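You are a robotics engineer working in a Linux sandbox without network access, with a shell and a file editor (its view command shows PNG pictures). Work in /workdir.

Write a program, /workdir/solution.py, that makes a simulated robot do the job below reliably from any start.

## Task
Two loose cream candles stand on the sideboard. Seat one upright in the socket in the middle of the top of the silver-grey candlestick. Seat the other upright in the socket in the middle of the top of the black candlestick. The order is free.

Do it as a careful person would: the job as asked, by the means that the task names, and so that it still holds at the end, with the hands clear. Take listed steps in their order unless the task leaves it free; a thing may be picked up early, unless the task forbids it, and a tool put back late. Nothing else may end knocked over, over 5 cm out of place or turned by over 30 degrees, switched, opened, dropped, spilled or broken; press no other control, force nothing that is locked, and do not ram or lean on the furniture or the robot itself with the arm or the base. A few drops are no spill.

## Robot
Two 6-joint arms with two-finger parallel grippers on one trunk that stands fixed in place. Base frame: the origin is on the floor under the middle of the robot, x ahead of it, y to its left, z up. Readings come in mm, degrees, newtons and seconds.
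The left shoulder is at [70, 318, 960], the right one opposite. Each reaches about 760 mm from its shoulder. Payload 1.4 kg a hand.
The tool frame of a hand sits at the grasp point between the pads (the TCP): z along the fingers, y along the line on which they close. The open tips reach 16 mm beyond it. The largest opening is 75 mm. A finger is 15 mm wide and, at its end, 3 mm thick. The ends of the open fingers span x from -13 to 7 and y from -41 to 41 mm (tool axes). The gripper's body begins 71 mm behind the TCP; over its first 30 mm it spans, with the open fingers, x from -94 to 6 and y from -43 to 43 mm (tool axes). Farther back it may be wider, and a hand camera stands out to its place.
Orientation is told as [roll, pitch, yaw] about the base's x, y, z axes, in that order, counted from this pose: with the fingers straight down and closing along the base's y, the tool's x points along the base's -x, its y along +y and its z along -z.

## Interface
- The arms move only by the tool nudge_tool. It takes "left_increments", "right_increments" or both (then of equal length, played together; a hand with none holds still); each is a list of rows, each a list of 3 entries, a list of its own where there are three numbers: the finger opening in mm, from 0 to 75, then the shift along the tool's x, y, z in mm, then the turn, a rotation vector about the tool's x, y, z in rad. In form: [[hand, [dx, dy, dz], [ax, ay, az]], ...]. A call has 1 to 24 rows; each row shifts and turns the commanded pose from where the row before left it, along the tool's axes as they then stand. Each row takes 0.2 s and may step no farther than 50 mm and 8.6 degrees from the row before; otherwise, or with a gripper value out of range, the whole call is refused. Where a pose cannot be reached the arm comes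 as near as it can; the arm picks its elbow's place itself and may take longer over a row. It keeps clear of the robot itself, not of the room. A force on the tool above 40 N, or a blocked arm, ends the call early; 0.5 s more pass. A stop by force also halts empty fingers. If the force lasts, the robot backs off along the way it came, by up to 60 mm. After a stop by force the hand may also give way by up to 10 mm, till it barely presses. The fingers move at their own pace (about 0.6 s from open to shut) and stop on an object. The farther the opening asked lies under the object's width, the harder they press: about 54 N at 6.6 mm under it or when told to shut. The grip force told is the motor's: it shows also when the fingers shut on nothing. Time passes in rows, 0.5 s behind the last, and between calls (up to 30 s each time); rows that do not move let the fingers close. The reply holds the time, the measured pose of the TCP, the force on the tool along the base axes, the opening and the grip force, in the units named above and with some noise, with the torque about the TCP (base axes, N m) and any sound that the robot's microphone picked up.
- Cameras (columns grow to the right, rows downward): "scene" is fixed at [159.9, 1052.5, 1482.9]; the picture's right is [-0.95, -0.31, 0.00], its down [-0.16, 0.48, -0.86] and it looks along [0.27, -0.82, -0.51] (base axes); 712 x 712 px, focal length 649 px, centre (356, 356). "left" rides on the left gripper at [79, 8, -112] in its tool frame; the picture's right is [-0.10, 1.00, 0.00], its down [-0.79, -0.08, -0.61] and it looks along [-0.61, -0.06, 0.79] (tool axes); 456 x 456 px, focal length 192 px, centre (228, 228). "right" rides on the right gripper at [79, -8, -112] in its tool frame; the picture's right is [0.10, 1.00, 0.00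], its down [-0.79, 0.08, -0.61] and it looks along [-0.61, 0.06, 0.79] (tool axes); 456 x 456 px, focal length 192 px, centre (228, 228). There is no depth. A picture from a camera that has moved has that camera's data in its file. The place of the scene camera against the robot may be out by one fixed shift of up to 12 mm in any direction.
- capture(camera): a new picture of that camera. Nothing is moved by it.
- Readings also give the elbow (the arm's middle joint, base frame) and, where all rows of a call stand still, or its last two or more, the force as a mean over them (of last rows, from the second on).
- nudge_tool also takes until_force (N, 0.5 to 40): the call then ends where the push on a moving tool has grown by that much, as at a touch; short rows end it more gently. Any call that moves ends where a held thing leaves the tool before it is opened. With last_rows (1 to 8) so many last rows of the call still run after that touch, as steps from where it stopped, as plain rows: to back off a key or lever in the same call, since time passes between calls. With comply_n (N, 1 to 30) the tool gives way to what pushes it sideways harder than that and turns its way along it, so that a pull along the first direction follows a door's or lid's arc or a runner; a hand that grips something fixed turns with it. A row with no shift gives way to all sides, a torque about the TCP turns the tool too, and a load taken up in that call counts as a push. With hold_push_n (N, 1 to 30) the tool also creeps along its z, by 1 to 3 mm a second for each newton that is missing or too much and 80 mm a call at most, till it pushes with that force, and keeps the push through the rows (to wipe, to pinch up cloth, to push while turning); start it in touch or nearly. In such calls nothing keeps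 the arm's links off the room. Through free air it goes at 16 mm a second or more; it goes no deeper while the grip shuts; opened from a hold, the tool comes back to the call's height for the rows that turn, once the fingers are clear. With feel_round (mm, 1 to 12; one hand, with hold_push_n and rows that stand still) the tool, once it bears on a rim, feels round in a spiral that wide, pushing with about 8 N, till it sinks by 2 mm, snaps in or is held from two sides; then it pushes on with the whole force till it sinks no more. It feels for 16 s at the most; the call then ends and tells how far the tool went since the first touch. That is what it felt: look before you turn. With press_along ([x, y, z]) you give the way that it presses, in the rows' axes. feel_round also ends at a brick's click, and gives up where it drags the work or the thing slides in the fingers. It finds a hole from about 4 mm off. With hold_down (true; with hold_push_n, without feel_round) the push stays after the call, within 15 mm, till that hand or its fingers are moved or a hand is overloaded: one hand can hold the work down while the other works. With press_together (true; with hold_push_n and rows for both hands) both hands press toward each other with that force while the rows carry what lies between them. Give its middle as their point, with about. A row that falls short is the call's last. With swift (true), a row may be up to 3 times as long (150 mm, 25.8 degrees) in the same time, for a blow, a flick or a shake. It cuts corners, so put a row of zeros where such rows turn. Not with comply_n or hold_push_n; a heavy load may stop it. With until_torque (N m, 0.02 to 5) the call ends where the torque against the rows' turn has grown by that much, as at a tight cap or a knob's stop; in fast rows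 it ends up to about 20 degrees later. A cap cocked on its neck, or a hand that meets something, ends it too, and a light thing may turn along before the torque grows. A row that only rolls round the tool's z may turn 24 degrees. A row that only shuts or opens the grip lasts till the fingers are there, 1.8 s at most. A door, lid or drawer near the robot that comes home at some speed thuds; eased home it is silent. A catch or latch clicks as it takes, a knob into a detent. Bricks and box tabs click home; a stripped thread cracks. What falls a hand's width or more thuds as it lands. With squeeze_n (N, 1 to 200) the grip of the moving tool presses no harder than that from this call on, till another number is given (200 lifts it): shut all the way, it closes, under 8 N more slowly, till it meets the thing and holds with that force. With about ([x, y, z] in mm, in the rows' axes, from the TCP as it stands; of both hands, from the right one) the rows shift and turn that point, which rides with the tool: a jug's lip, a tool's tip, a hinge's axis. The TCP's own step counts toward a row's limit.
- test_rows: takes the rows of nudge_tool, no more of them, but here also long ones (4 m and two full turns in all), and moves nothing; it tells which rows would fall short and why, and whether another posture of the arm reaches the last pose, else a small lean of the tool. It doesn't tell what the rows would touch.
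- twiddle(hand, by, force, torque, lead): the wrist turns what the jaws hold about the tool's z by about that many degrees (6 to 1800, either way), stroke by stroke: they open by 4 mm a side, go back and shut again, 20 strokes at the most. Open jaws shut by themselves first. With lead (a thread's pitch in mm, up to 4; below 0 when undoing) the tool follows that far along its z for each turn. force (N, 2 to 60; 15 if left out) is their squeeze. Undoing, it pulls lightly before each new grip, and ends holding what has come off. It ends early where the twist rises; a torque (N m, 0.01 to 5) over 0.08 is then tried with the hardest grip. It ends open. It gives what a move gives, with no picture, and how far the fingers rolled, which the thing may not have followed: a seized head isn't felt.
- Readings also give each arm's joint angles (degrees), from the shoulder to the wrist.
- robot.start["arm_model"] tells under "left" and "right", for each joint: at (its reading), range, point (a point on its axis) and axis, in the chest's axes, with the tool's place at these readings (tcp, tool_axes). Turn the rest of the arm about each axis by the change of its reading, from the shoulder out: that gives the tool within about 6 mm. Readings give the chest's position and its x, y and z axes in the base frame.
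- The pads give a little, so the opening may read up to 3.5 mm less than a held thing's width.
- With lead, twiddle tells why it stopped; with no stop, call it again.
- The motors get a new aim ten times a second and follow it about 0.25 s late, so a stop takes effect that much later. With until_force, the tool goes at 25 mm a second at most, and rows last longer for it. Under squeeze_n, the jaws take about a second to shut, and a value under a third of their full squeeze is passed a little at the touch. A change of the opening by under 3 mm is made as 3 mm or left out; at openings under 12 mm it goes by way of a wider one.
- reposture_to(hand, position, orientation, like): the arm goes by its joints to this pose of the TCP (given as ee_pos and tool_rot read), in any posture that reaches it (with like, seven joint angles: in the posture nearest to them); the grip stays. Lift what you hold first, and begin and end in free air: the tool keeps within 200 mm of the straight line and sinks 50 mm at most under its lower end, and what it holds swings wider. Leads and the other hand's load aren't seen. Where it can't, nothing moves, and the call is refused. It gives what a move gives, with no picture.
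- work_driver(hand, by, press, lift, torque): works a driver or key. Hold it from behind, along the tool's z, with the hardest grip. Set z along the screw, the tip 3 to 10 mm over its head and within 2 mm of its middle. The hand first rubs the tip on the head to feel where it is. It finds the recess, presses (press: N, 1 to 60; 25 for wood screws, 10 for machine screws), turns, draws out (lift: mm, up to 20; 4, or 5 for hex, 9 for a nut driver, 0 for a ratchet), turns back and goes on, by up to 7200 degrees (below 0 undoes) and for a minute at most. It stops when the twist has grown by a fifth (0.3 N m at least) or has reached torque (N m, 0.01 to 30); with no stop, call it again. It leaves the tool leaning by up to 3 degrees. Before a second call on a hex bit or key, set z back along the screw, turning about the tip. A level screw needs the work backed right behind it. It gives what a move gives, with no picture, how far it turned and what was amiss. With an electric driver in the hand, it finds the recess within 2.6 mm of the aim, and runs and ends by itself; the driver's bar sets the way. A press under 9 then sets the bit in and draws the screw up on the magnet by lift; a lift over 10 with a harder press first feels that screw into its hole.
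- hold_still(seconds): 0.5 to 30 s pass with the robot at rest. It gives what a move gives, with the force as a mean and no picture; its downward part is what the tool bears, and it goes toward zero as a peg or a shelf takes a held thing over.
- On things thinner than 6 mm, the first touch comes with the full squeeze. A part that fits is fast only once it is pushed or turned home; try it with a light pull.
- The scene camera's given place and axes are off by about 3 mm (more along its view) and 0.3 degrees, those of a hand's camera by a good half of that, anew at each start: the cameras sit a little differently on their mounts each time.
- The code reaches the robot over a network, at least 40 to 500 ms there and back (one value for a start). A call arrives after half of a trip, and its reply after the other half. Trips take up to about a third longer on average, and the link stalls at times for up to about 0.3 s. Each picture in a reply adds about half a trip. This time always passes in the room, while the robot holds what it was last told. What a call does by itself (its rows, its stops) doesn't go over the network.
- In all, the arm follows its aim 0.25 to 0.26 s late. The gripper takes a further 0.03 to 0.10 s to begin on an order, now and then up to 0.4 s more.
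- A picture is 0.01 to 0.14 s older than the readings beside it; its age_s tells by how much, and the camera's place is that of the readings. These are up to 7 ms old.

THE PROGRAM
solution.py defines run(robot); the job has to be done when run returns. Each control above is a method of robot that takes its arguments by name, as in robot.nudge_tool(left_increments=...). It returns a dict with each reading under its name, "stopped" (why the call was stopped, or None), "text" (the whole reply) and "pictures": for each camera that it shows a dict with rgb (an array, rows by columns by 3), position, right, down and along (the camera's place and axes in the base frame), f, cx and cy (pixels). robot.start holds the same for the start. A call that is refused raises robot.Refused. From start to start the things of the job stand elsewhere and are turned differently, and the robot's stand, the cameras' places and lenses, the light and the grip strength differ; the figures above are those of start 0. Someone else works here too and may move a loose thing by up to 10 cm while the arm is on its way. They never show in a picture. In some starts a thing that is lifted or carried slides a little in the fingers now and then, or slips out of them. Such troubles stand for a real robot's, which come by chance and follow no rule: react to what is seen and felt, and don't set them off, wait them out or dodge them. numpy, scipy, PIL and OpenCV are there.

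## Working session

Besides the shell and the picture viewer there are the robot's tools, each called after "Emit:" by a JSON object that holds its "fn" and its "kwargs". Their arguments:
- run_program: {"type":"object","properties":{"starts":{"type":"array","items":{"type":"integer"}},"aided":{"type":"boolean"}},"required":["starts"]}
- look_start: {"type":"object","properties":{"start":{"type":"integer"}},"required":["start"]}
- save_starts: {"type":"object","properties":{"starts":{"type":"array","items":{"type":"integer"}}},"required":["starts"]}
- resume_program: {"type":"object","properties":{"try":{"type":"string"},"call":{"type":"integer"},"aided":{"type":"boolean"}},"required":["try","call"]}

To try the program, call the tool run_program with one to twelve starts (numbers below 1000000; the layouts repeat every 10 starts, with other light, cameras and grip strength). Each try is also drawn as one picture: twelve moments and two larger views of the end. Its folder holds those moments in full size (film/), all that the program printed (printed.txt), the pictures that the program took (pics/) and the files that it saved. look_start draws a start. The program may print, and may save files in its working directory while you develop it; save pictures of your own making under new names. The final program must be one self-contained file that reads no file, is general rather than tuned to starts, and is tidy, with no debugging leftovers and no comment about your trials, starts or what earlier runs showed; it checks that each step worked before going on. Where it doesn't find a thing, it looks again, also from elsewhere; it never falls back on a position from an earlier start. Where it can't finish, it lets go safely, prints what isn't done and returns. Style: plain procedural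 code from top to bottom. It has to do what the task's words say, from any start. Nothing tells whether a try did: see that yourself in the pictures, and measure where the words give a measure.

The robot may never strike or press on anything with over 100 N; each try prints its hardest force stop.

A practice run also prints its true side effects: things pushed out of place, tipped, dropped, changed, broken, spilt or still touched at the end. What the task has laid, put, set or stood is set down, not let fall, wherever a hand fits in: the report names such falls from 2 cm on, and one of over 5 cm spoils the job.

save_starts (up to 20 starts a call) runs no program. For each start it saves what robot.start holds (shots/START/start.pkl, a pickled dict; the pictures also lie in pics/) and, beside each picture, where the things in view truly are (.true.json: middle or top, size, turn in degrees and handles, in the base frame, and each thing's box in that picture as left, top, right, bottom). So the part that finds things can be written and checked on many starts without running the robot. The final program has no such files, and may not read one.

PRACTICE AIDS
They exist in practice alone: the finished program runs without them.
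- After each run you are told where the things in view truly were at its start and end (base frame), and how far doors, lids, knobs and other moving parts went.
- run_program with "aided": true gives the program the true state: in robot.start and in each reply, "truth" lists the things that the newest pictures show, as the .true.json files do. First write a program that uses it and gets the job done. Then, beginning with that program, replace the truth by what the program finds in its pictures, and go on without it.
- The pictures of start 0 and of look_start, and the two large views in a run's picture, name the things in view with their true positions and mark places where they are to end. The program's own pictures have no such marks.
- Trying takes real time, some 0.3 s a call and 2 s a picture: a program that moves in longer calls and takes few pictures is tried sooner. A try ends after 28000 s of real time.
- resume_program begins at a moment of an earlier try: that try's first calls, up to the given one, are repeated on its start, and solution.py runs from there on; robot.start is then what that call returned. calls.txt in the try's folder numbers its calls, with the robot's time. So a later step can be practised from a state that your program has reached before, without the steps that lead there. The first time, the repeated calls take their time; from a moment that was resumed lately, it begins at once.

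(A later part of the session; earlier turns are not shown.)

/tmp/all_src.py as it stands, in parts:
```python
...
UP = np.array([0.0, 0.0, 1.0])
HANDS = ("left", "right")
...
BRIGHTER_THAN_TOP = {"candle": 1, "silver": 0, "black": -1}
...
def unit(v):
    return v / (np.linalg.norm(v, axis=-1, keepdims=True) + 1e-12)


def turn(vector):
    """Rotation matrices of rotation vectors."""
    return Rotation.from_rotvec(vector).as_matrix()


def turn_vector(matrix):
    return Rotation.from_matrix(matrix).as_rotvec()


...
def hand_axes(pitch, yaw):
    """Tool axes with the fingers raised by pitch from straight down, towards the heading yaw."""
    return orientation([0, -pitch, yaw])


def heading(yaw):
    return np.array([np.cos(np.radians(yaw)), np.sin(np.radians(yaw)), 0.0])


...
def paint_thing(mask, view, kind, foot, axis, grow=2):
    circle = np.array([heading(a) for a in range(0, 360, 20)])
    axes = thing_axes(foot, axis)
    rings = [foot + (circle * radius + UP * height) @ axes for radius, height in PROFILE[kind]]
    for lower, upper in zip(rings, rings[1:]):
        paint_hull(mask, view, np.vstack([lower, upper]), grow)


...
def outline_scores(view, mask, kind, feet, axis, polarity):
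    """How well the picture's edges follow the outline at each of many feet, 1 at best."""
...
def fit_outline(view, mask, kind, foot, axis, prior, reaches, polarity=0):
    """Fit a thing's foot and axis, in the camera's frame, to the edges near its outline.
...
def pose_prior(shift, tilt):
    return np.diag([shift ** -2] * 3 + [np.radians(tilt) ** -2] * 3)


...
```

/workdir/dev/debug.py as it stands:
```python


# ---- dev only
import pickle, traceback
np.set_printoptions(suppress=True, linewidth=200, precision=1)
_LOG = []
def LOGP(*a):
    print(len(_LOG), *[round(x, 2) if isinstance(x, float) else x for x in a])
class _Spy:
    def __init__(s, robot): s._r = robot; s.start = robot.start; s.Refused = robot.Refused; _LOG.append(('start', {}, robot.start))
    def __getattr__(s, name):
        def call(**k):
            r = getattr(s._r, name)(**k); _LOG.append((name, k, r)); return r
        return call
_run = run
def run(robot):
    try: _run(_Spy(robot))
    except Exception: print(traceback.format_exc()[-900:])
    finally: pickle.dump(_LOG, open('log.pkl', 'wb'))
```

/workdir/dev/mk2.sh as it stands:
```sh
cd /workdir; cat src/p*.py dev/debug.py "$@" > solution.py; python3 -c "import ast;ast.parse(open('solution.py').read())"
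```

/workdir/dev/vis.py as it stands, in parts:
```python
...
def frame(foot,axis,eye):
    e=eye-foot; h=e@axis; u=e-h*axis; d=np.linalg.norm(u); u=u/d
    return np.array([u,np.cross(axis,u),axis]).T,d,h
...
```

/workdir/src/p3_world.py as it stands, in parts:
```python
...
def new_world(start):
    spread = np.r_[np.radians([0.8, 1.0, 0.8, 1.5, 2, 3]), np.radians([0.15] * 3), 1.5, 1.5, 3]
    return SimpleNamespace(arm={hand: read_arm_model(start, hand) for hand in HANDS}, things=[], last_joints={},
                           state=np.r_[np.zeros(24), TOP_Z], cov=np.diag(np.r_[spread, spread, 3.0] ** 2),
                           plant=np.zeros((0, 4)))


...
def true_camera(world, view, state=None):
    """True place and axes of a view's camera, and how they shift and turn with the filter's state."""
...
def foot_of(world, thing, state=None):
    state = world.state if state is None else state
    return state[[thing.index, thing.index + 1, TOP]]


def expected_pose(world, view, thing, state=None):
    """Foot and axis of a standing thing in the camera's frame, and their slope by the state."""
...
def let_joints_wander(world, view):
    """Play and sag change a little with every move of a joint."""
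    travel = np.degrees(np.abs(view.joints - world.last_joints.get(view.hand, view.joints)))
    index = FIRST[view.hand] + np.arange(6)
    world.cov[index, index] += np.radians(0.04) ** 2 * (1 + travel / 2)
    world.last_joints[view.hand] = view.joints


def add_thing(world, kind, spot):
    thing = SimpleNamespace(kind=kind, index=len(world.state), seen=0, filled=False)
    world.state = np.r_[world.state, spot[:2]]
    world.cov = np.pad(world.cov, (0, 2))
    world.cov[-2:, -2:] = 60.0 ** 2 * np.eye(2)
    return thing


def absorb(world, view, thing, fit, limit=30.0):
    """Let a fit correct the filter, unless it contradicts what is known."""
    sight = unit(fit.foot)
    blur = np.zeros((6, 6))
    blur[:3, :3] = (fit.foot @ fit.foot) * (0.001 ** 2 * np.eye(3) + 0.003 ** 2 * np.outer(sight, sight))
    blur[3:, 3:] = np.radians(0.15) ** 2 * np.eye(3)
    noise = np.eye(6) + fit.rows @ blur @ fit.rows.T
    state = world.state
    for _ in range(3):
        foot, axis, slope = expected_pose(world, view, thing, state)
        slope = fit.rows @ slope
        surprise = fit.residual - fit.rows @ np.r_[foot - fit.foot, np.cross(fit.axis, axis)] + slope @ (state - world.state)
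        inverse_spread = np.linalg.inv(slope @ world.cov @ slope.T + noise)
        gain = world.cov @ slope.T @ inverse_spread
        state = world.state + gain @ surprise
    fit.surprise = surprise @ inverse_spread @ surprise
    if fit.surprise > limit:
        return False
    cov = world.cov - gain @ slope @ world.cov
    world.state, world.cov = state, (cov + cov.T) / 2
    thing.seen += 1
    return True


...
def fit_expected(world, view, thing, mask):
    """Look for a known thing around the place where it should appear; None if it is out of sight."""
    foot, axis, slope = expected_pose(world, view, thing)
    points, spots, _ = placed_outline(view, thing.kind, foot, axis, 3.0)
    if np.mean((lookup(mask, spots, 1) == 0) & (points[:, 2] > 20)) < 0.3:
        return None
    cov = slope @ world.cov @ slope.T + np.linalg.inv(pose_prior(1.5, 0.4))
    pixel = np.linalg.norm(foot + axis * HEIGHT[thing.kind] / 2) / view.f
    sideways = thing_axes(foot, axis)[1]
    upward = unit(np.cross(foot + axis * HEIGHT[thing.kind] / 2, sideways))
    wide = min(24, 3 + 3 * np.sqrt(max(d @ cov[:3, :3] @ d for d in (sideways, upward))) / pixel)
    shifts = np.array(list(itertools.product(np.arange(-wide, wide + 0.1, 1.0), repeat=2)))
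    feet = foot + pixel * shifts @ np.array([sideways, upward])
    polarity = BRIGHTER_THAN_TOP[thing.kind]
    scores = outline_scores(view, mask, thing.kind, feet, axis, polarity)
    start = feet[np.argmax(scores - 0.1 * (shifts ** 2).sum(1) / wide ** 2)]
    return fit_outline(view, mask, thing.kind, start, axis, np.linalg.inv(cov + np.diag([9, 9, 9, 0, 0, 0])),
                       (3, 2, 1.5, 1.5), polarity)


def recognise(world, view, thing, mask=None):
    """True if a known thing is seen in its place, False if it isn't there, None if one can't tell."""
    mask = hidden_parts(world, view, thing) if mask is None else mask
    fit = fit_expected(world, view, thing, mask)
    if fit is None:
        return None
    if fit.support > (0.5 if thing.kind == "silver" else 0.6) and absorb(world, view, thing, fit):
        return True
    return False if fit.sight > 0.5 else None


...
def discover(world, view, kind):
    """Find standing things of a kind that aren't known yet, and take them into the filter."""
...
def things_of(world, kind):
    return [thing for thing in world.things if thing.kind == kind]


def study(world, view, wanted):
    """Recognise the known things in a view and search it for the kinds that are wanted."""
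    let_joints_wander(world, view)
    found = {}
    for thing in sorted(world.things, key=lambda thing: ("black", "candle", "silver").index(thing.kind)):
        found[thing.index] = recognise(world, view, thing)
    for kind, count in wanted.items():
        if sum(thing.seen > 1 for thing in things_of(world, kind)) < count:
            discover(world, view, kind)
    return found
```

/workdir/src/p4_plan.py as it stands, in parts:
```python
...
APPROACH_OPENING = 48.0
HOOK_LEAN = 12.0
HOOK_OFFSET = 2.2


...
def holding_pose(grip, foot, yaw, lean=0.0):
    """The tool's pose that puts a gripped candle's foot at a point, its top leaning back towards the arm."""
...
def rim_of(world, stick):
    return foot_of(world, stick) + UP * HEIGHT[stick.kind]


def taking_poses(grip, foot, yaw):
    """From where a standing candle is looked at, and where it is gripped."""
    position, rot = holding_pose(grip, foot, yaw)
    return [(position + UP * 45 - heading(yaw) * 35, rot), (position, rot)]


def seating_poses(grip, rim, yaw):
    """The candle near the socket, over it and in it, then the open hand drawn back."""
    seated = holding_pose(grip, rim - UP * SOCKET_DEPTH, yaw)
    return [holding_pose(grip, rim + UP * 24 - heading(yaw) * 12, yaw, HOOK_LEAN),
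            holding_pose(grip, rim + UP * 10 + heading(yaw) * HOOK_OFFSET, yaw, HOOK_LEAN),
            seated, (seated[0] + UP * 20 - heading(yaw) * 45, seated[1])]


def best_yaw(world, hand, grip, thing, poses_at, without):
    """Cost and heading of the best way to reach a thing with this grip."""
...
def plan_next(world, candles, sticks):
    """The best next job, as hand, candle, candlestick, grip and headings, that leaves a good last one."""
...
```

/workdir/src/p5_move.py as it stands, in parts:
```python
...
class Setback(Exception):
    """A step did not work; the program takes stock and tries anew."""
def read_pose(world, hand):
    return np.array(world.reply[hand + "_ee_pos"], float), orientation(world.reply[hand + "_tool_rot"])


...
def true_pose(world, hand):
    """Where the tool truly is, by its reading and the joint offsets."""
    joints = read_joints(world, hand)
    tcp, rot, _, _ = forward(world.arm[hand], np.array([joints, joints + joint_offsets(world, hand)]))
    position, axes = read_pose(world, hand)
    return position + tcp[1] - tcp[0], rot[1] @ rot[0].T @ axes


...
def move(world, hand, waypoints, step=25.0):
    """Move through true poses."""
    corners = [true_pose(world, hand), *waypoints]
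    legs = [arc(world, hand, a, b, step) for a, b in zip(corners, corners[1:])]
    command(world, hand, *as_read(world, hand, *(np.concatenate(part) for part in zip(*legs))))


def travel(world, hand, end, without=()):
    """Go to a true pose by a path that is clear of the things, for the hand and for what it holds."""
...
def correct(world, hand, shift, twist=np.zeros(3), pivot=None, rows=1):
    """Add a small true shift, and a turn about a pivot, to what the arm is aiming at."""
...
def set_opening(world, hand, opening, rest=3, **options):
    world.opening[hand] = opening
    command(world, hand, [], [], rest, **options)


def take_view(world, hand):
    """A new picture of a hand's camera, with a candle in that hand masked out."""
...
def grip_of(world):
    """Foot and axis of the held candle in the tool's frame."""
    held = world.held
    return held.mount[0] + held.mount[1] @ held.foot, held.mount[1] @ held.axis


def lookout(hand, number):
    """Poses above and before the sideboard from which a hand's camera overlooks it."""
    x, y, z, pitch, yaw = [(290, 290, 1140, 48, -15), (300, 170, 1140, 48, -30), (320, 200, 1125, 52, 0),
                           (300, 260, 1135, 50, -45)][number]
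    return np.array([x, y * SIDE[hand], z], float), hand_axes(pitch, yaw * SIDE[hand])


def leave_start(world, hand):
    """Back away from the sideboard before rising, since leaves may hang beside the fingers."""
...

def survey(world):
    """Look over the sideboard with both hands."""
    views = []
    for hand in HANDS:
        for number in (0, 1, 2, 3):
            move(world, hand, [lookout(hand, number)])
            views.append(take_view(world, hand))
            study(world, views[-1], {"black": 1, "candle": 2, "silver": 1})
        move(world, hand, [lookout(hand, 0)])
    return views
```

```bash
cd /workdir && python3 - <<'EOF'
import re
p='src/p3_world.py'; s=open(p).read()
s=s.replace('''def absorb(world, view, thing, fit, limit=30.0):
    """Let a fit correct the filter, unless it contradicts what is known."""
''','''def absorb(world, view, thing, fit, limit=30.0, slack=0.0):
    """Let a fit correct the filter, unless it contradicts what is known; the thing may have shifted by slack."""
    cov = world.cov.copy()
    cov[[thing.index, thing.index + 1], [thing.index, thing.index + 1]] += slack ** 2
''')
s=s.replace("noise = np.eye(6) + fit.rows @ blur @ fit.rows.T","noise = (np.eye(6) + fit.rows @ blur @ fit.rows.T) * (1 + slack)")
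s=s.replace("np.linalg.inv(slope @ world.cov @ slope.T + noise)\n        gain = world.cov @ slope.T","np.linalg.inv(slope @ cov @ slope.T + noise)\n        gain = cov @ slope.T")
s=s.replace("cov = world.cov - gain @ slope @ world.cov\n","cov -= gain @ slope @ cov\n")
s=s.replace("seen=0, filled=False)","seen=0, missed=0, filled=False)")
s=s.replace('''    polarity = BRIGHTER_THAN_TOP[thing.kind]
    scores = outline_scores(view, mask, thing.kind, feet, axis, polarity)
    start = feet[np.argmax(scores - 0.1 * (shifts ** 2).sum(1) / wide ** 2)]
    return fit_outline(view, mask, thing.kind, start, axis, np.linalg.inv(cov + np.diag([9, 9, 9, 0, 0, 0])),
                       (3, 2, 1.5, 1.5), polarity)
''','''    scores = outline_scores(view, mask, thing.kind, feet, axis, BRIGHTER_THAN_TOP[thing.kind])
    shifted = feet[np.argmax(scores - 0.1 * (shifts ** 2).sum(1) / wide ** 2)]
    fits = [fit_outline(view, mask, thing.kind, start, axis, np.linalg.inv(cov), (reach, 2, 1.5, 1.5))
            for start, reach in ((foot, 2), (shifted, 3))]
    return max(filter(None, fits), key=lambda fit: fit.support + 0.03 * (fit is fits[0]), default=None)
''')
s=s.replace('''    if fit.support > (0.5 if thing.kind == "silver" else 0.6) and absorb(world, view, thing, fit):
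        return True
    return False if fit.sight > 0.5 else None
''','''    if fit.support > (0.5 if thing.kind == "silver" else 0.6):
        if absorb(world, view, thing, fit) or (fit.sight > 0.5 and absorb(world, view, thing, fit, slack=5.0)):
            thing.missed = 0
            return True
    thing.missed += fit.sight > 0.5
    return False if fit.sight > 0.5 else None
''')
s=s.replace('''    for kind, count in wanted.items():
        if sum(thing.seen > 1 for thing in things_of(world, kind)) < count:
            discover(world, view, kind)
    return found
''','''    world.things = [thing for thing in world.things if thing.missed < min(thing.seen, 2)]
    for kind, count in wanted.items():
        if sum(thing.seen > 1 and not thing.missed for thing in things_of(world, kind)) < count:
            discover(world, view, kind)
    return found
''')
open(p,'w').write(s)
p='src/p4_plan.py'; s=open(p).read()
s=s.replace("HOOK_LEAN = 12.0\nHOOK_OFFSET = 2.2\n","HOOK_LEAN = 15.0\n")
s=s.replace("rim + UP * 10 + heading(yaw) * HOOK_OFFSET","rim + UP * 10 + heading(yaw) * 9")
s=s.replace("rim + UP * 24 - heading(yaw) * 12","rim + UP * 26 - heading(yaw) * 8")
open(p,'w').write(s)
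EOF
cat > src/p6_job.py <<'EOF'
# ---------------------------------------------------------------- the job

def camera_mount(world, view):
    """Place and axes of a view's camera in the tool's frame."""
    place, camera, _ = true_camera(world, view)
    position, rot = true_pose(world, view.hand)
    return (place - position) @ rot, rot.T @ camera


def grip_prior(mount, foot, axis, slide, swing, sideways=0.3):
    """Covariance of a held candle's pose: it can slide between the pads and swing about their axis."""
    tool = mount[1].T
    lever = foot + mount[0] @ mount[1]
    modes = [np.r_[tool[:, 0] * slide / 3, 0, 0, 0], np.r_[tool[:, 2] * slide / 3, 0, 0, 0], np.r_[axis * slide, 0, 0, 0],
             np.r_[tool[:, 1] * sideways, 0, 0, 0], np.radians(swing) * np.r_[np.cross(tool[:, 1], lever), tool[:, 1]]]
    return sum(np.outer(mode, mode) for mode in modes) + np.linalg.inv(pose_prior(0.1, 0.1 + sideways / 2))


def measure_held(world, view, mask, slide, swing, sideways=0.3):
    held = world.held
    prior = grip_prior(held.mount, held.foot, held.axis, slide, swing, sideways)
    fit = fit_outline(view, mask, "candle", held.foot, held.axis, np.linalg.inv(prior), (4, 3, 2, 1.5, 1.5))
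    return fit


def check_grip(world, hand):
    if not 15 < world.reply[hand + "_width"] < 23:
        world.held = None
        raise Setback("no candle is between the fingers")


def take_candle(world, job):
    hand, candle = job.hand, job.candle
    set_opening(world, hand, APPROACH_OPENING, 1)
    travel(world, hand, taking_poses(job.grip, foot_of(world, candle), job.take_yaw)[0])
    if not study(world, take_view(world, hand), {})[candle.index]:
        raise Setback("the candle is not where it was")
    move(world, hand, taking_poses(job.grip, foot_of(world, candle), job.take_yaw)[1:], 12.0)
    for attempt in range(4):
        view = take_view(world, hand)
        if not study(world, view, {})[candle.index]:
            raise Setback("the candle is not between the fingers")
        wanted, now = holding_pose(job.grip, foot_of(world, candle), job.take_yaw), true_pose(world, hand)
        shift, twist = wanted[0] - now[0], turn_vector(wanted[1] @ now[1].T)
        LOGP('grasp err', shift @ hand_axes(90, job.take_yaw), np.degrees(twist))
        if attempt == 3 or (abs(shift @ now[1][:, 1]) < 1.2 and np.linalg.norm(shift) < 3.5):
            break
        correct(world, hand, 0.8 * shift, 0.8 * twist)
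    foot, axis, _ = expected_pose(world, view, candle)
    mount = camera_mount(world, view)
    set_opening(world, hand, 0, 7, squeeze_n=45)
    check_grip(world, hand)
    world.things.remove(candle)
    world.held = held = SimpleNamespace(hand=hand, mount=mount, foot=foot, axis=axis)
    view = take_view(world, hand)
    fit = measure_held(world, view, view.hand_mask, 1.0, 0.7, 2.5)
    held.foot, held.axis = fit.foot, fit.axis
    position, rot = true_pose(world, hand)
    move(world, hand, [(position + UP * 25, rot)], 8.0)
    check_grip(world, hand)
    view = take_view(world, hand)
    fit = measure_held(world, view, view.hand_mask, 1.0, 0.7)
    LOGP('lifted', *grip_of(world), fit.foot - held.foot, fit.support)
    held.foot, held.axis = fit.foot, fit.axis


def look_at_socket(world, job):
    """Take a picture that tells anew where the candlestick is and how the candle sits in the hand."""
    hand, held = job.hand, world.held
    view = take_view(world, hand)
    let_joints_wander(world, view)
    seen = recognise(world, view, job.stick, view.mask)
    held.mount = camera_mount(world, view)
    mask = view.hand_mask.copy()
    paint_thing(mask, view, job.stick.kind, *expected_pose(world, view, job.stick)[:2])
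    fit = measure_held(world, view, mask, 3, 5)
    camera = true_camera(world, view)[1]
    local = turn(np.radians(job.seat_yaw) * UP)
    LOGP('look', seen, *over_socket(world, job), 'loose fit', (camera @ (fit.foot - held.foot)) @ local, np.degrees(camera @ (fit.axis - held.axis)) @ local, fit.support)
    if not seen:
        raise Setback("the candlestick is not where it was")


def over_socket(world, job):
    """The held candle's foot from the middle of the rim (ahead, left, up), and its lean (back, right)."""
    position, rot = true_pose(world, job.hand)
    foot, axis = grip_of(world)
    local = turn(np.radians(job.seat_yaw) * UP)
    return (position + rot @ foot - rim_of(world, job.stick)) @ local, -np.degrees(np.arcsin(rot @ axis @ local))[:2]


def glide(world, job, ahead, height, lean, step=1.5, settle=1, press=None):
    """Steer the held candle in small steps to a place over or in the socket, and to a lean."""
    local = turn(np.radians(job.seat_yaw) * UP)
    start, goal = np.concatenate(over_socket(world, job)), np.array([ahead, 0, height, lean, 0])
    count = 1 + int(max(np.linalg.norm((goal - start)[:3]) / step, abs(goal - start)[3] / 2.5))
    course = start + np.minimum(np.arange(count + settle + 1) / count, 1)[:, None] * (goal - start)
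    for last, wanted in zip(course, course[1:]):
        now = np.concatenate(over_socket(world, job))
        change = wanted - last + 0.6 * (last - now)
        if press is not None:
            change[2] = max(change[2], read_pose(world, job.hand)[0][2] - world.aim[job.hand][0][2] - press)
        correct(world, job.hand, local @ change[:3], local @ np.radians([change[4], -change[3], 0]),
                rim_of(world, job.stick) + local @ now[:3])
        check_grip(world, job.hand)
        LOGP('   ', wanted, np.concatenate(over_socket(world, job)) - wanted, world.aim[job.hand][0][2] - read_pose(world, job.hand)[0][2])
    return over_socket(world, job)[0]


def seat_candle(world, job):
    hand, stick = job.hand, job.stick
    travel(world, hand, seating_poses(grip_of(world), rim_of(world, stick), job.seat_yaw)[0])
    check_grip(world, hand)
    look_at_socket(world, job)
    glide(world, job, 10, 14, HOOK_LEAN, 12, 0)
    look_at_socket(world, job)
    glide(world, job, 8, 7, HOOK_LEAN, 3, 0)
    look_at_socket(world, job)
    glide(world, job, 5, 2.3, HOOK_LEAN, 1.5, 0)
    press = read_pose(world, hand)[0][2] - world.aim[hand][0][2] + 5
    glide(world, job, -1.2, 0.8, HOOK_LEAN, 1.5, 1, press)
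    take_view(world, hand)
    glide(world, job, 0, -2.8, 13, 1.5, 0, press)
    glide(world, job, 0.2, -5, 6, 1.5, 0, press)
    take_view(world, hand)
    glide(world, job, 0, -9, 0, 2, 0, press)
    offset = glide(world, job, 0, -16, 0, 2.5, 1, press)
    take_view(world, hand)
    LOGP('RESULT', stick.kind, offset)
    if offset[2] > -10:
        glide(world, job, 0, 12, 0, 6, 0)
        raise Setback("the candle did not go in")
    set_opening(world, hand, APPROACH_OPENING)
    world.held = None
    stick.filled = True
    position, rot = true_pose(world, hand)
    move(world, hand, [(position + UP * 20 - heading(job.seat_yaw) * 45, rot)], 12.0)
    take_view(world, hand)


def run(robot):
    world = new_world(robot.start)
    world.robot, world.reply, world.held, world.view = robot, robot.start, None, {}
    world.aim = {hand: read_pose(world, hand) for hand in HANDS}
    world.opening = {hand: robot.start[hand + "_width"] for hand in HANDS}
    for hand in HANDS:
        leave_start(world, hand)
    survey(world, HANDS)
    for _ in range(5):
        sticks = [t for t in world.things if t.kind != "candle" and not t.filled]
        if not sticks:
            break
        try:
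            if not world.held:
                job = plan_next(world, things_of(world, "candle"), sticks)
                if job is None:
                    LOGP('no job')
                    return
                LOGP('JOB', job.hand, job.stick.kind, foot_of(world, job.candle), job.grip[0], job.take_yaw, job.seat_yaw, job.cost)
                take_candle(world, job)
            else:
                job.stick = things_of(world, job.stick.kind)[0]
                job.seat_yaw = best_yaw(world, job.hand, grip_of(world), job.stick, seating_poses, ())[1]
            seat_candle(world, job)
            travel(world, job.hand, lookout(job.hand, 0))
        except Setback as trouble:
            LOGP('SETBACK', trouble)
            position, rot = true_pose(world, job.hand)
            move(world, job.hand, [(position + UP * 30 - unit(rot[:, 2] * [1, 1, 0]) * 30, rot)])
            travel(world, job.hand, lookout(job.hand, 0))
            survey(world, [job.hand])
EOF
python3 - <<'EOF'
p='/workdir/src/p5_move.py'; s=open(p).read()
s=s[:s.index('def survey(world):')]+'''def survey(world, hands):
    """Look over the sideboard with the hands' cameras."""
    for hand in hands:
        for number in (0, 1, 2, 3):
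            move(world, hand, [lookout(hand, number)])
            loose = 2 - bool(world.held) - sum(thing.filled for thing in world.things)
            study(world, take_view(world, hand), {"black": 1, "candle": loose, "silver": 1})
        move(world, hand, [lookout(hand, 0)])
    LOGP('things', [(t.kind, t.seen, foot_of(world, t)[:2].round()) for t in world.things])


'''
open(p,'w').write(s)
p='/workdir/dev/debug.py'; s=open(p).read()
s=s.replace('''    print(len(_LOG), *[round(x, 2) if isinstance(x, float) else x for x in a])
''','''    a = [round(x, 2) if isinstance(x, float) else x for x in a]
    print(len(_LOG), *a, file=_OUT)
    if isinstance(a[0], str) and a[0] in ('SETBACK', 'RESULT'): print(len(_LOG), *a)
''').replace("_LOG = []","_LOG = []\n_OUT = open('trace.txt', 'w', buffering=1)").replace("[-900:]","[-500:]")
open(p,'w').write(s)
EOF
sh dev/mk2.sh
```

```text
(no output)
```

Emit:
{"fn": "run_program", "kwargs": {"starts": [40,41,42,43,44,45,46,47,48,49], "aided": true}}

```text
start 40: the program ran to its end; ended at 465 s after 363 calls; force stops 0; side effects: candle is still touched; picture: runs/008_start40/film.png
truly, at the start (base frame, mm): candle middle [441.0, 383.0, 917.0], turned -172.0 degrees; candlestick middle [561.0, 437.0, 948.0], turned -1.0 degrees; candle middle [559.0, 186.0, 917.0], turned -32.0 degrees; candlestick middle [452.0, 77.0, 973.0], turned 82.0 degrees; potted orchid middle [561.0, -270.0, 1053.0], turned -90.0 degrees; sideboard top drawer middle [513.0, -250.0, 651.0], slid to 0.0 (shut 0.0, open 300.0); round ornament middle [550.0, 700.0, 965.0], turned -90.0 degrees
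truly, at the end (base frame, mm): candle middle [294.0, 287.0, 1135.0], turned 158.0 degrees; candlestick middle [560.0, 437.0, 948.0], turned -1.0 degrees; candle middle [452.0, 76.0, 1088.0], turned -51.0 degrees; candlestick middle [452.0, 77.0, 973.0], turned 82.0 degrees; potted orchid middle [561.0, -270.0, 1053.0], turned -90.0 degrees; candle middle [520.0, -650.0, 1017.0], turned -90.0 degrees
truly, parts that move: sideboard top drawer slides from 0 (shut) to 300 (open) mm: 0 at the start, 0 to 0 on the way, 0 at the end
71 RESULT black [  0.2   0.5 -15.3]
132 RESULT silver [0.3 0.1 3.5]
134 SETBACK the candle did not go in
217 RESULT silver [ 1.1 -0.4 52.3]
224 SETBACK the candle did not go in
283 RESULT silver [ 0.6 -0.6 -4.6]
286 SETBACK the candle did not go in
352 RESULT silver [-1.1  0.  11.4]
353 SETBACK the candle did not go in

start 41: the program ran to its end; ended at 401 s after 352 calls; force stops 0; side effects: candle is still touched; picture: runs/008_start41/film.png
truly, at the start (base frame, mm): candle middle [500.0, 86.0, 917.0], turned -108.0 degrees; candlestick middle [399.0, 141.0, 948.0], turned 63.0 degrees; candle middle [405.0, 18.0, 917.0], turned 63.0 degrees; candlestick middle [566.0, -164.0, 973.0], turned -140.0 degrees; potted orchid middle [462.0, -426.0, 1053.0], turned -90.0 degrees; sideboard top drawer middle [513.0, -250.0, 651.0], slid to 0.0 (shut 0.0, open 300.0); candlestick middle [520.0, -650.0, 938.0], turned -90.0 degrees; candle middle [520.0, -650.0, 1017.0], turned -90.0 degrees
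truly, at the end (base frame, mm): candle middle [500.0, 86.0, 917.0], turned -108.0 degrees; candlestick middle [399.0, 141.0, 948.0], turned 63.0 degrees; candle middle [287.0, -293.0, 1110.0], turned 34.0 degrees; candlestick middle [566.0, -164.0, 973.0], turned -140.0 degrees; potted orchid middle [462.0, -426.0, 1053.0], turned -90.0 degrees; candle middle [520.0, -650.0, 1017.0], turned -90.0 degrees
truly, parts that move: sideboard top drawer slides from 0 (shut) to 300 (open) mm: 0 at the start, 0 to 0 on the way, 0 at the end
90 RESULT black [-0.6 -0.  19.8]
92 SETBACK the candle did not go in
176 RESULT black [1.  0.2 0.2]
178 SETBACK the candle did not go in
260 RESULT black [-0.2  0.1  1.1]
262 SETBACK the candle did not go in
339 RESULT black [-1.   0.1 -1.6]
342 SETBACK the candle did not go in
urvey
    move(world, hand, [lookout(hand, 0)])
    ~~~~^^^^^^^^^^^^^^^^^^^^^^^^^^^^^^^^^
  File "solution.py", line 746, in move
    command(world, hand, *as_read(world, hand, *(np.concatenate(part) for part in zip(*legs))))
    ~~~~~~~^^^^^^^^^^^^^^^^^^^^^^^^^^^^^^^^^^^^^^^^^^^^^^^^^^^^^^^^^^^^^^^^^^^^^^^^^^^^^^^^^^^^
  File "solution.py", line 739, in command
    raise Setback("the %s hand did not get where it was sent" % hand)
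<run_path>.Setback: the right hand did not get where it was sent

start 42: the program ran to its end; ended at 485 s after 341 calls; force stops 0; side effects: candle is still touched; picture: runs/008_start42/film.png
truly, at the start (base frame, mm): candle middle [443.0, 335.0, 917.0], turned 113.0 degrees; candlestick middle [552.0, 185.0, 948.0], turned -166.0 degrees; candle middle [458.0, 177.0, 917.0], turned -99.0 degrees; candlestick middle [455.0, 79.0, 973.0], turned 100.0 degrees; potted orchid middle [561.0, -295.0, 1053.0], turned -90.0 degrees; sideboard top drawer middle [513.0, -200.0, 651.0], slid to 0.0 (shut 0.0, open 300.0); round ornament middle [550.0, 750.0, 965.0], turned -90.0 degrees; candlestick middle [520.0, -600.0, 938.0], turned -90.0 degrees; candle middle [520.0, -600.0, 1017.0], turned -90.0 degrees
truly, at the end (base frame, mm): candle middle [272.0, 292.0, 1135.0], turned 98.0 degrees; candlestick middle [552.0, 185.0, 948.0], turned -166.0 degrees; candle middle [455.0, 79.0, 1088.0], turned -108.0 degrees; candlestick middle [455.0, 79.0, 973.0], turned 100.0 degrees; potted orchid middle [561.0, -295.0, 1053.0], turned -90.0 degrees; candle middle [520.0, -600.0, 1017.0], turned -90.0 degrees
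truly, parts that move: sideboard top drawer slides from 0 (shut) to 300 (open) mm: 0 at the start, 0 to 0 on the way, 0 at the end
70 RESULT black [  1.   -0.5 -14.9]
136 RESULT silver [-0.1 -0.1 11.8]
137 SETBACK the candle did not go in
193 RESULT silver [ 0.1 -0.7  3.3]
195 SETBACK the candle did not go in
257 RESULT silver [0.1 0.2 3.4]
259 SETBACK the candle did not go in
329 RESULT silver [ 0.7 -0.6  0.9]
331 SETBACK the candle did not go in

start 43: the program ran to its end; ended at 379 s after 314 calls; force stops 0; side effects: candle is still touched; picture: runs/008_start43/film.png
truly, at the start (base frame, mm): candle middle [425.0, 211.0, 917.0], turned 6.0 degrees; candlestick middle [498.0, 293.0, 948.0], turned 96.0 degrees; candle middle [391.0, -33.0, 917.0], turned -146.0 degrees; candlestick middle [490.0, -46.0, 973.0], turned 139.0 degrees; potted orchid middle [463.0, -426.0, 1053.0], turned -90.0 degrees; sideboard top drawer middle [513.0, -250.0, 651.0], slid to 0.0 (shut 0.0, open 300.0)
truly, at the end (base frame, mm): candle middle [286.0, 292.0, 1130.0], turned 8.0 degrees; candlestick middle [498.0, 293.0, 948.0], turned 96.0 degrees; candle middle [391.0, -33.0, 917.0], turned -146.0 degrees; candlestick middle [490.0, -46.0, 973.0], turned 139.0 degrees; potted orchid middle [463.0, -426.0, 1053.0], turned -90.0 degrees; candle middle [520.0, -650.0, 1017.0], turned -90.0 degrees
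truly, parts that move: sideboard top drawer slides from 0 (shut) to 300 (open) mm: 0 at the start, 0 to 0 on the way, 0 at the end
77 RESULT silver [-0.1 -0.1  0.6]
79 SETBACK the candle did not go in
131 RESULT silver [ 0.1 -0.1 -6.5]
135 SETBACK the candle did not go in
188 RESULT silver [ 0.   0.3 -9.4]
192 SETBACK the candle did not go in
244 RESULT silver [ 0.   0.  -4.4]
247 SETBACK the candle did not go in
301 RESULT silver [-0.2  0.2 -4.6]
304 SETBACK the candle did not go in

start 44: the program ran to its end; ended at 402 s after 309 calls; force stops 0; side effects: candle is still touched; picture: runs/008_start44/film.png
truly, at the start (base frame, mm): candle middle [448.0, 78.0, 917.0], turned -63.0 degrees; candlestick middle [468.0, 217.0, 948.0], turned 30.0 degrees; candle middle [442.0, 133.0, 917.0], turned -33.0 degrees; candlestick middle [437.0, -78.0, 973.0], turned 116.0 degrees; potted orchid middle [561.0, -348.0, 1053.0], turned -90.0 degrees; sideboard top drawer middle [513.0, -300.0, 651.0], slid to 0.0 (shut 0.0, open 300.0); round ornament middle [550.0, 650.0, 965.0], turned -90.0 degrees
truly, at the end (base frame, mm): candle middle [287.0, -283.0, 1132.0], turned -98.0 degrees; candlestick middle [468.0, 217.0, 948.0], turned 30.0 degrees; candle middle [442.0, 133.0, 917.0], turned -33.0 degrees; candlestick middle [437.0, -78.0, 973.0], turned 116.0 degrees; potted orchid middle [561.0, -348.0, 1053.0], turned -90.0 degrees
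truly, parts that move: sideboard top drawer slides from 0 (shut) to 300 (open) mm: 0 at the start, 0 to 0 on the way, 0 at the end
74 RESULT black [-0.1 -0.1 -8.4]
78 SETBACK the candle did not go in
134 RESULT black [-0.5  0.3  0.5]
136 SETBACK the candle did not go in
190 RESULT black [1.4 0.2 0.9]
192 SETBACK the candle did not go in
246 RESULT black [-0.2  0.1  0.8]
248 SETBACK the candle did not go in
295 RESULT black [-0.1 -0.1 -9.1]
299 SETBACK the candle did not go in

start 45: the program ran to its end; ended at 424 s after 366 calls; force stops 0; side effects: candle is still touched; picture: runs/008_start45/film.png
truly, at the start (base frame, mm): candle middle [414.0, 108.0, 917.0], turned -14.0 degrees; candlestick middle [617.0, 29.0, 948.0], turned 177.0 degrees; candle middle [355.0, -163.0, 917.0], turned 145.0 degrees; candlestick middle [536.0, -126.0, 973.0], turned -124.0 degrees; potted orchid middle [511.0, -514.0, 1053.0], turned -90.0 degrees; candle middle [470.0, -700.0, 1017.0], turned -90.0 degrees; candlestick middle [470.0, -700.0, 938.0], turned -90.0 degrees; round ornament middle [500.0, 650.0, 965.0], turned -90.0 degrees
truly, at the end (base frame, mm): candle middle [282.0, 293.0, 1124.0], turned 9.0 degrees; candlestick middle [616.0, 30.0, 948.0], turned 177.0 degrees; candle middle [355.0, -163.0, 917.0], turned 145.0 degrees; candlestick middle [536.0, -126.0, 973.0], turned -124.0 degrees; potted orchid middle [511.0, -514.0, 1053.0], turned -90.0 degrees
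101 RESULT silver [ 1.3  0.5 -6.5]
105 SETBACK the candle did not go in
163 RESULT silver [ 0.2  0.2 -0.3]
166 SETBACK the candle did not go in
225 RESULT silver [ 0.4 -0.1 -0.5]
228 SETBACK the candle did not go in
292 RESULT silver [ 0.2 -0.1  8.5]
293 SETBACK the candle did not go in
355 RESULT silver [0.2 0.2 7.7]
356 SETBACK the candle did not go in

start 46: the program ran to its end; ended at 479 s after 319 calls; force stops 0; side effects: none; picture: runs/008_start46/film.png
truly, at the start (base frame, mm): candle middle [420.0, 189.0, 917.0], turned 64.0 degrees; candlestick middle [512.0, 270.0, 948.0], turned -47.0 degrees; candle middle [484.0, 52.0, 917.0], turned 137.0 degrees; candlestick middle [519.0, -62.0, 973.0], turned 138.0 degrees; potted orchid middle [561.0, -363.0, 1053.0], turned -90.0 degrees; sideboard top drawer middle [513.0, -250.0, 651.0], slid to 0.0 (shut 0.0, open 300.0)
truly, at the end (base frame, mm): candle middle [511.0, 270.0, 1038.0], turned 71.0 degrees; candlestick middle [511.0, 270.0, 948.0], turned -47.0 degrees; candle middle [484.0, 52.0, 917.0], turned 137.0 degrees; candlestick middle [519.0, -62.0, 973.0], turned 138.0 degrees; potted orchid middle [561.0, -363.0, 1053.0], turned -90.0 degrees
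truly, parts that move: sideboard top drawer slides from 0 (shut) to 300 (open) mm: 0 at the start, 0 to 0 on the way, 0 at the end
79 RESULT silver [ 0.5 -0.   0.1]
81 SETBACK the candle did not go in
139 RESULT silver [ 0.3  0.2 -0.1]
142 SETBACK the candle did not go in
197 RESULT silver [ 0.6  0.4 -9. ]
201 SETBACK the candle did not go in
259 RESULT silver [ 1.1 -1.   0.5]
261 SETBACK the candle did not go in
316 RESULT silver [ -0.2   0.  -14.3]

start 47: the program ran to its end; ended at 560 s after 402 calls; force stops 0; side effects: candle is still touched; picture: runs/008_start47/film.png
truly, at the start (base frame, mm): candle middle [619.0, 291.0, 917.0], turned -53.0 degrees; candlestick middle [664.0, 382.0, 948.0], turned -39.0 degrees; candle middle [549.0, 28.0, 917.0], turned 89.0 degrees; candlestick middle [635.0, -39.0, 973.0], turned -72.0 degrees; potted orchid middle [611.0, -333.0, 1053.0], turned -90.0 degrees; sideboard top drawer middle [563.0, -300.0, 651.0], slid to 0.0 (shut 0.0, open 300.0)
truly, at the end (base frame, mm): candle middle [291.0, 298.0, 1111.0], turned -69.0 degrees; candlestick middle [663.0, 382.0, 948.0], turned -40.0 degrees; candle middle [549.0, 28.0, 917.0], turned 89.0 degrees; candlestick middle [635.0, -39.0, 973.0], turned -72.0 degrees; potted orchid middle [611.0, -333.0, 1053.0], turned -90.0 degrees
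truly, parts that move: sideboard top drawer slides from 0 (shut) to 300 (open) mm: 0 at the start, 0 to 0 on the way, 0 at the end
100 RESULT silver [0.2 0.2 0.8]
102 SETBACK the candle did not go in
169 RESULT silver [-1.5 -0.4 10.1]
170 SETBACK the candle did not go in
224 SETBACK the left hand did not get where it was sent
285 SETBACK the left hand did not get where it was sent
389 RESULT silver [-1.5  0.6 -0.1]
392 SETBACK the candle did not go in

start 48: the program ran to its end; ended at 234 s after 141 calls; force stops 0; side effects: candle is still touched; picture: runs/008_start48/film.png
truly, at the start (base frame, mm): candle middle [360.0, 42.0, 917.0], turned 174.0 degrees; candlestick middle [706.0, 200.0, 948.0], turned 62.0 degrees; candle middle [453.0, -223.0, 917.0], turned 27.0 degrees; candlestick middle [535.0, -106.0, 973.0], turned 95.0 degrees; potted orchid middle [561.0, -468.0, 1053.0], turned -90.0 degrees; sideboard top drawer middle [513.0, -250.0, 651.0], slid to 0.0 (shut 0.0, open 300.0)
truly, at the end (base frame, mm): candle middle [285.0, 289.0, 1123.0], turned -163.0 degrees; candlestick middle [706.0, 200.0, 948.0], turned 62.0 degrees; candle middle [453.0, -223.0, 917.0], turned 27.0 degrees; candlestick middle [535.0, -106.0, 973.0], turned 95.0 degrees; potted orchid middle [561.0, -468.0, 1053.0], turned -90.0 degrees; candle middle [520.0, -650.0, 1017.0], turned -90.0 degrees
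truly, parts that move: sideboard top drawer slides from 0 (shut) to 300 (open) mm: 0 at the start, 0 to 0 on the way, 0 at the end
33 SETBACK the candlestick is not where it was
92 SETBACK the left hand did not get where it was sent
105 SETBACK the candlestick is not where it was
118 SETBACK the candlestick is not where it was
131 SETBACK the candlestick is not where it was

start 49: the program ran to its end; ended at 352 s after 306 calls; force stops 0; side effects: none; picture: runs/008_start49/film.png
truly, at the start (base frame, mm): candle middle [504.0, 58.0, 917.0], turned 168.0 degrees; candlestick middle [533.0, 288.0, 948.0], turned -42.0 degrees; candle middle [464.0, -31.0, 917.0], turned -161.0 degrees; candlestick middle [545.0, -40.0, 973.0], turned 45.0 degrees; potted orchid middle [513.0, -426.0, 1053.0], turned -90.0 degrees; sideboard top drawer middle [513.0, -250.0, 651.0], slid to 0.0 (shut 0.0, open 300.0); candlestick middle [520.0, -650.0, 938.0], turned -90.0 degrees; candle middle [520.0, -650.0, 1017.0], turned -90.0 degrees
truly, at the end (base frame, mm): candle middle [532.0, 288.0, 1038.0], turned -160.0 degrees; candlestick middle [533.0, 288.0, 948.0], turned -42.0 degrees; candle middle [545.0, -40.0, 1088.0], turned -174.0 degrees; candlestick middle [545.0, -40.0, 973.0], turned 45.0 degrees; potted orchid middle [513.0, -426.0, 1053.0], turned -90.0 degrees; candle middle [520.0, -650.0, 1017.0], turned -90.0 degrees
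truly, parts that move: sideboard top drawer slides from 0 (shut) to 300 (open) mm: 0 at the start, 0 to 0 on the way, 0 at the end
74 RESULT silver [ -0.7   0.3 -10.1]
138 RESULT black [ 1.2 -0.6  1.4]
140 SETBACK the candle did not go in
222 RESULT black [-0.8  0.3 -0.3]
225 SETBACK the candle did not go in
303 RESULT black [ -0.1   0.5 -14.7]
```

```bash
cd /workdir && sed -n 1,200p runs/008_start40/trace.txt | awk '$1<225 && ($1<75 || $1>150)' | cut -c1-150
```

```text
22 things [('black', 8, array([448.,  77.])), ('candle', 6, array([555., 187.])), ('candle', 4, array([437., 386.])), ('silver', 5, array([557., 440.]
22 JOB left black [554.7 187.1 879. ] [32.2 -0.  27. ] -12.86 -29.89 0.77
27 grasp err [-2.3 -1.9  6. ] [-0.1 -0.5 -0.1]
29 grasp err [ 2.2 -1.  -0.6] [0.1 0.3 0. ]
33 lifted [34.9 -0.8 27.5] [-0.8 -0.  -0.7] [-0.  -0.  -0.2] 1.0
35 look True [-7.6 -0.1 19.7] [13.6 -0. ] loose fit [0.4 0.1 0.2] [0.2 0.  0.1] 0.97
36     [ 1.2 -0.  16.8 14.3 -0. ] [-2.2 -0.3  6.7  1.2  0.1] -1.61
37     [10.  0. 14. 15.  0.] [-1.5 -0.5  2.9  0.5  0.1] -1.36
38 look True [ 8.7 -0.7 17. ] [15.6  0.1] loose fit [0.1 0.1 0.1] [-1.9 -0.1 -0.6] 1.0
39     [ 8.5 -0.5 14.5 15.4  0.1] [ 0.7 -0.2  0.8  0.2  0. ] -2.16
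40     [ 8.3 -0.3 12.  15.3  0.1] [ 0.2 -0.6  1.  -0.1 -0.1] -2.85
41     [ 8.2 -0.2  9.5 15.1  0. ] [-0.4 -0.2 -2.  -0.3  0. ] -0.48
42     [ 8.  0.  7. 15.  0.] [ 0.4 -0.8 -0.6 -0.1  0. ] -0.71
43 look True [ 8.4 -1.1  6.2] [14.9  0. ] loose fit [0.3 0.1 0.2] [-0.4  0.  -0.1] 1.0
44     [ 7.5 -0.8  5.2 14.9  0. ] [ 0.8 -0.3 -0.5 -0.   0. ] -0.25
45     [ 6.7 -0.6  4.2 14.9  0. ] [ 1.1  0.1 -2.1 -0.3  0.1] 1.49
46     [ 5.8 -0.3  3.3 15.   0. ] [ 1.2 -0.1 -1.4 -0.3  0.1] 1.93
47     [ 5.   0.   2.3 15.   0. ] [ 0.8  0.1 -0.6  0.1  0.1] 1.84
48     [ 4.4  0.1  1.5 15.   0.1] [ 0.5  0.  -0.2  0.   0.1] 1.99
49     [ 3.   0.1  1.4 15.   0.1] [ 0.7 -0.1 -0.5  0.   0.1] 2.33
50     [ 1.6  0.   1.2 15.   0. ] [-0.5  0.8 -1.2 -0.  -0. ] 3.26
51     [ 0.2  0.   1.  15.   0. ] [ 0.7  0.3 -0.4 -0.  -0. ] 3.17
52     [-1.2  0.   0.8 15.   0. ] [0.5 1.  1.1 0.2 0. ] 1.86
53     [-1.2  0.   0.8 15.   0. ] [ 0.6  0.3  1.1  0.4 -0.1] 1.25
55     [-0.5  0.2  0.7 14.8 -0. ] [-0.2 -0.9  1.1  0.5 -0.1] 0.3
56     [-0.3  0.1 -0.4 14.2 -0. ] [-2.9 -1.   1.6  0.4 -0.1] -0.76
57     [-0.2  0.1 -1.6 13.6 -0. ] [-0.8  0.6  0.7  0.3 -0.1] -0.69
58     [ 0.   0.  -2.8 13.   0. ] [-0.  -0.1  1.6  0.3  0.1] -1.82
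59     [ 0.1 -0.1 -2.5 10.9  0.1] [-0.3  0.4  0.2  0.2 -0.1] -1.7
60     [ 0.1 -0.  -3.7  8.4  0. ] [-0.6  0.1  0.3 -0.1 -0.2] -1.53
61     [ 0.2  0.  -5.   6.   0. ] [-0.8 -0.5 -1.4 -0.2 -0.1] 0.39
63     [-0.4 -0.3 -7.3  3.8 -0.1] [-0.   0.2  0.5  0.1 -0. ] 0.14
64     [-0.2 -0.2 -8.1  1.9 -0. ] [-0.7  0.1  1.  -0.4 -0.1] -0.26
65     [ 0.  0. -9.  0.  0.] [-0.6 -0.2  0.8 -0.2  0. ] -0.37
66     [ -0.5  -0.1 -10.2  -0.2   0. ] [ 0.  -0.6  0.7 -0.2 -0. ] -1.01
67     [ -0.3  -0.1 -12.1  -0.1   0. ] [-0.1 -0.1  2.1 -0.3 -0. ] -2.67
68     [ -0.2  -0.  -14.1  -0.1   0. ] [-0.3 -0.7 -1.  -0.6 -0. ] 1.95
69     [  0.   0. -16.   0.   0.] [ 0.2 -0.1  0.8 -0.3  0. ] 0.68
70     [  0.   0. -16.   0.   0.] [ 0.2  0.5  0.7 -0.3  0. ] 0.29
71 RESULT black [  0.2   0.5 -15.3]
151 look True [10.6  2.5 13.7] [14.7  0.1] loose fit [ 0.5 -0.1 -0. ] [-1.9 -0.1 -0.5] 1.0
152     [ 9.7  1.6 11.4 14.8  0.1] [ 3.5 -0.3  4.9  0.7  0. ] 0.0
153     [ 8.9  0.8  9.2 14.9  0. ] [ 2.7 -0.3 -0.6  0.2  0. ] 2.53
154     [ 8.  0.  7. 15.  0.] [ 1.8  0.  -3.7 -0.4  0. ] 5.92
155 look True [9.  1.6 2.4] [14.4  0.1] loose fit [-1.7 -0.1 -0.7] [ 2.2 -0.2  0.5] 1.0
156     [ 7.7  1.1  2.4 14.6  0.1] [ 0.4 -0.2 -0.7 -0.2  0.1] 6.5
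157     [ 6.3  0.5  2.3 14.8  0. ] [ 0.2 -0.2 -1.3  0.  -0.1] 7.41
158     [ 5.   0.   2.3 15.   0. ] [ 0.3  0.2 -0.8  0.2  0.1] 7.64
159     [ 4.   0.2  1.4 15.2  0.1] [ 0.  -0.1  0.2  0.   0. ] 7.44
160     [ 2.7  0.1  1.2 15.1  0. ] [0.2 0.1 0.1 0.1 0. ] 7.35
161     [ 1.4  0.1  1.1 15.1  0. ] [ 0.2 -0.7  0.1  0.1  0. ] 7.29
162     [ 0.1  0.   0.9 15.   0. ] [ 0.8 -0.5  0.1  0.1  0. ] 7.13
163     [-1.2  0.   0.8 15.   0. ] [ 1.1 -0.1  1.   0.3  0. ] 6.13
164     [-1.2  0.   0.8 15.   0. ] [ 1.  -0.4  1.1  0.3  0. ] 5.44
166     [-0.1 -0.3  0.7 14.7  0. ] [-0.   0.3  1.1  0.6  0. ] 4.49
167     [-0.1 -0.2 -0.4 14.1  0. ] [-1.9  0.3  3.4  0.4  0.1] 1.68
168     [-0.  -0.1 -1.6 13.6  0. ] [-3.6 -0.2  5.  -0.3 -0.1] 2.37
169     [ 0.   0.  -2.8 13.   0. ] [-0.9 -0.9  6.8 -0.2 -0.2] 2.12
170     [-0.7 -0.8  2.7 11.8 -0.1] [-0.2  0.5  2.2  0.1  0. ] 1.82
171     [-0.6 -0.7  1.4 10.9 -0.1] [-1.  -0.4  5.4  0.  -0.2] 0.94
172     [-0.4 -0.5  0.1  9.9 -0.1] [-0.4 -0.3  7.7  0.1 -0.1] 1.72
173     [-0.3 -0.4 -1.1  8.9 -0.1] [ 0.2 -0.  10.3  0.1  0. ] 1.5
174     [-0.1 -0.3 -2.4  7.9 -0. ] [-0.3  0.2 12.7  0.2 -0. ] 1.68
175     [ 0.  -0.1 -3.7  7.  -0. ] [-1.6 -0.2 15.5 -0.  -0.1] 1.3
176     [ 0.2  0.  -5.   6.   0. ] [ 0.4 -0.3 19.5 -0.2 -0.1] 0.09
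178     [ 0.6 -0.3 12.5  5.3 -0.1] [-0.3  0.2  3.8  0.1  0. ] 0.88
179     [ 0.5 -0.3 10.6  4.9 -0.1] [-0.2 -0.1  8.1  0.3 -0.1] 0.3
180     [ 0.5 -0.2  8.6  4.4 -0.1] [-0.6 -0.2 12.4  0.1 -0.1] 0.39
181     [ 0.4 -0.2  6.7  3.9 -0.1] [-0.  -0.2 17.  -0.1  0.2] 0.09
182     [ 0.4 -0.2  4.7  3.4 -0.1] [-0.8  0.3 21.4  0.1  0.1] 0.25
183     [ 0.3 -0.2  2.7  2.9 -0.1] [-0.3  0.3 26.5 -0.   0.1] -0.4
184     [ 0.3 -0.1  0.8  2.4 -0. ] [-0.   0.4 30.9  0.1  0.1] 0.28
185     [ 0.2 -0.1 -1.2  1.9 -0. ] [-0.4  0.3 36.6 -0.1  0.1] -1.03
186     [ 0.2 -0.1 -3.1  1.5 -0. ] [-0.6  1.2 41.9 -0.2 -0.2] -0.63
187     [ 0.1 -0.1 -5.1  1.  -0. ] [ 0.   0.9 47.2  0.  -0.1] -0.69
188     [ 0.1 -0.  -7.   0.5 -0. ] [ 0.5  0.6 52.5  0.3 -0.2] -0.62
189     [ 0.  0. -9.  0.  0.] [-0.4  0.3 57.6 -0.  -0.2] -0.33
190     [-0.4  0.2 46.1 -0.  -0.2] [-0.3  0.2  4.4 -0.1 -0. ] 0.73
191     [-0.3  0.2 43.6 -0.  -0.2] [ 0.7 -0.2 10.2 -0.  -0. ] -0.75
192     [-0.3  0.2 41.1 -0.  -0.2] [-0.9 -0.1 15.8 -0.1 -0. ] -0.49
193     [-0.3  0.2 38.6 -0.  -0.2] [-0.3  0.4 22.1 -0.  -0. ] -1.15
194     [-0.3  0.2 36.2 -0.  -0.2] [ 0.4  0.4 27.3 -0.  -0. ] -0.04
195     [-0.3  0.2 33.7 -0.  -0.2] [-0.1  0.2 32.2 -0.1 -0.1] 0.14
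196     [-0.3  0.2 31.2 -0.  -0.1] [ 0.8  0.1 36.9  0.1  0.2] 0.44
197     [-0.3  0.2 28.7 -0.  -0.1] [-0.8  1.4 43.3 -0.   0.1] -1.29
198     [-0.2  0.2 26.2 -0.  -0.1] [ 0.2  0.6 48.7 -0.   0.2] -0.21
199     [-0.2  0.2 23.7 -0.  -0.1] [ 0.1 -0.1 54.4 -0.   0.2] -0.66
200     [-0.2  0.1 21.3 -0.  -0.1] [-1.4 -0.3 59.5 -0.1  0.2] 0.02
201     [-0.2  0.1 18.8 -0.  -0.1] [-1.1  0.1 65.9  0.2 -0.1] -1.24
202     [-0.2  0.1 16.3 -0.  -0.1] [-0.2  0.7 72.5 -0.  -0. ] -1.53
203     [-0.2  0.1 13.8 -0.  -0.1] [ 0.7 -0.  79.9  0.1 -0. ] -2.34
204     [-0.2  0.1 11.3 -0.  -0.1] [ 0.1  0.6 86.4 -0.1 -0.1] -1.39
205     [-0.1  0.1  8.8 -0.  -0.1] [-0.3  0.4 91.3 -0.3 -0.1] 0.25
206     [-0.1  0.1  6.4 -0.  -0.1] [ 0.1 -0.7 95.3 -0.2 -0.1] 1.05
207     [-0.1  0.1  3.9 -0.  -0.1] [-0.2 -0.1 96.2 -0.5 -0.1] 4.21
208     [-0.1  0.1  1.4 -0.  -0.1] [-0.7  0.5 94.5 -0.7 -0.1] 6.94
209     [-0.1  0.1 -1.1 -0.  -0. ] [ 1.4 -0.3 92.9 -0.3 -0.1] 6.78
210     [-0.1  0.  -3.6 -0.  -0. ] [-0.1 -0.4 88.5 -0.8 -0.1] 9.6
211     [-0.1  0.  -6.1 -0.  -0. ] [ 0.8 -0.  84.6  0.1  0.2] 8.94
212     [-0.   0.  -8.5 -0.  -0. ] [-0.   0.1 81.8 -0.   0.2] 8.03
213     [ -0.   0. -11.  -0.  -0.] [ 0.4 -0.  78.5  0.1  0.1] 8.35
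214     [ -0.    0.  -13.5  -0.   -0. ] [ 0.2 -0.  75.1 -0.   0.2] 8.54
215     [  0.   0. -16.   0.   0.] [ 0.7 -0.1 72.8  0.3 -0.1] 7.44
216     [  0.   0. -16.   0.   0.] [ 1.1 -0.4 68.3  0.2 -0.1] 7.14
217 RESULT silver [ 1.1 -0.4 52.3]
218     [ 0.9 -0.4 46.6  0.2 -0. ] [ 0.1 -0.1 -0.9 -0.2  0. ] 8.08
219     [ 0.8 -0.3 40.8  0.1 -0. ] [-0.4 -0.8  0.5 -0.1  0. ] 7.25
220     [ 0.6 -0.2 35.1  0.1 -0. ] [-0.6 -0.8 -1.1 -0.1  0. ] 8.59
221     [ 0.5 -0.2 29.3  0.1 -0. ] [ 1.  -0.9  0.5  0.   0. ] 7.6
222     [ 0.3 -0.1 23.5  0.1 -0. ] [ 0.3 -1.  -0.9 -0.1  0. ] 8.68
223     [ 0.2 -0.1 17.8  0.  -0. ] [-0.2 -0.4  0.3 -0.   0. ] 8.02
224     [ 0.  0. 12.  0.  0.] [ 0.  -0.8 -0.6 -0.  -0. ] 8.69
224 SETBACK the candle did not go in
```

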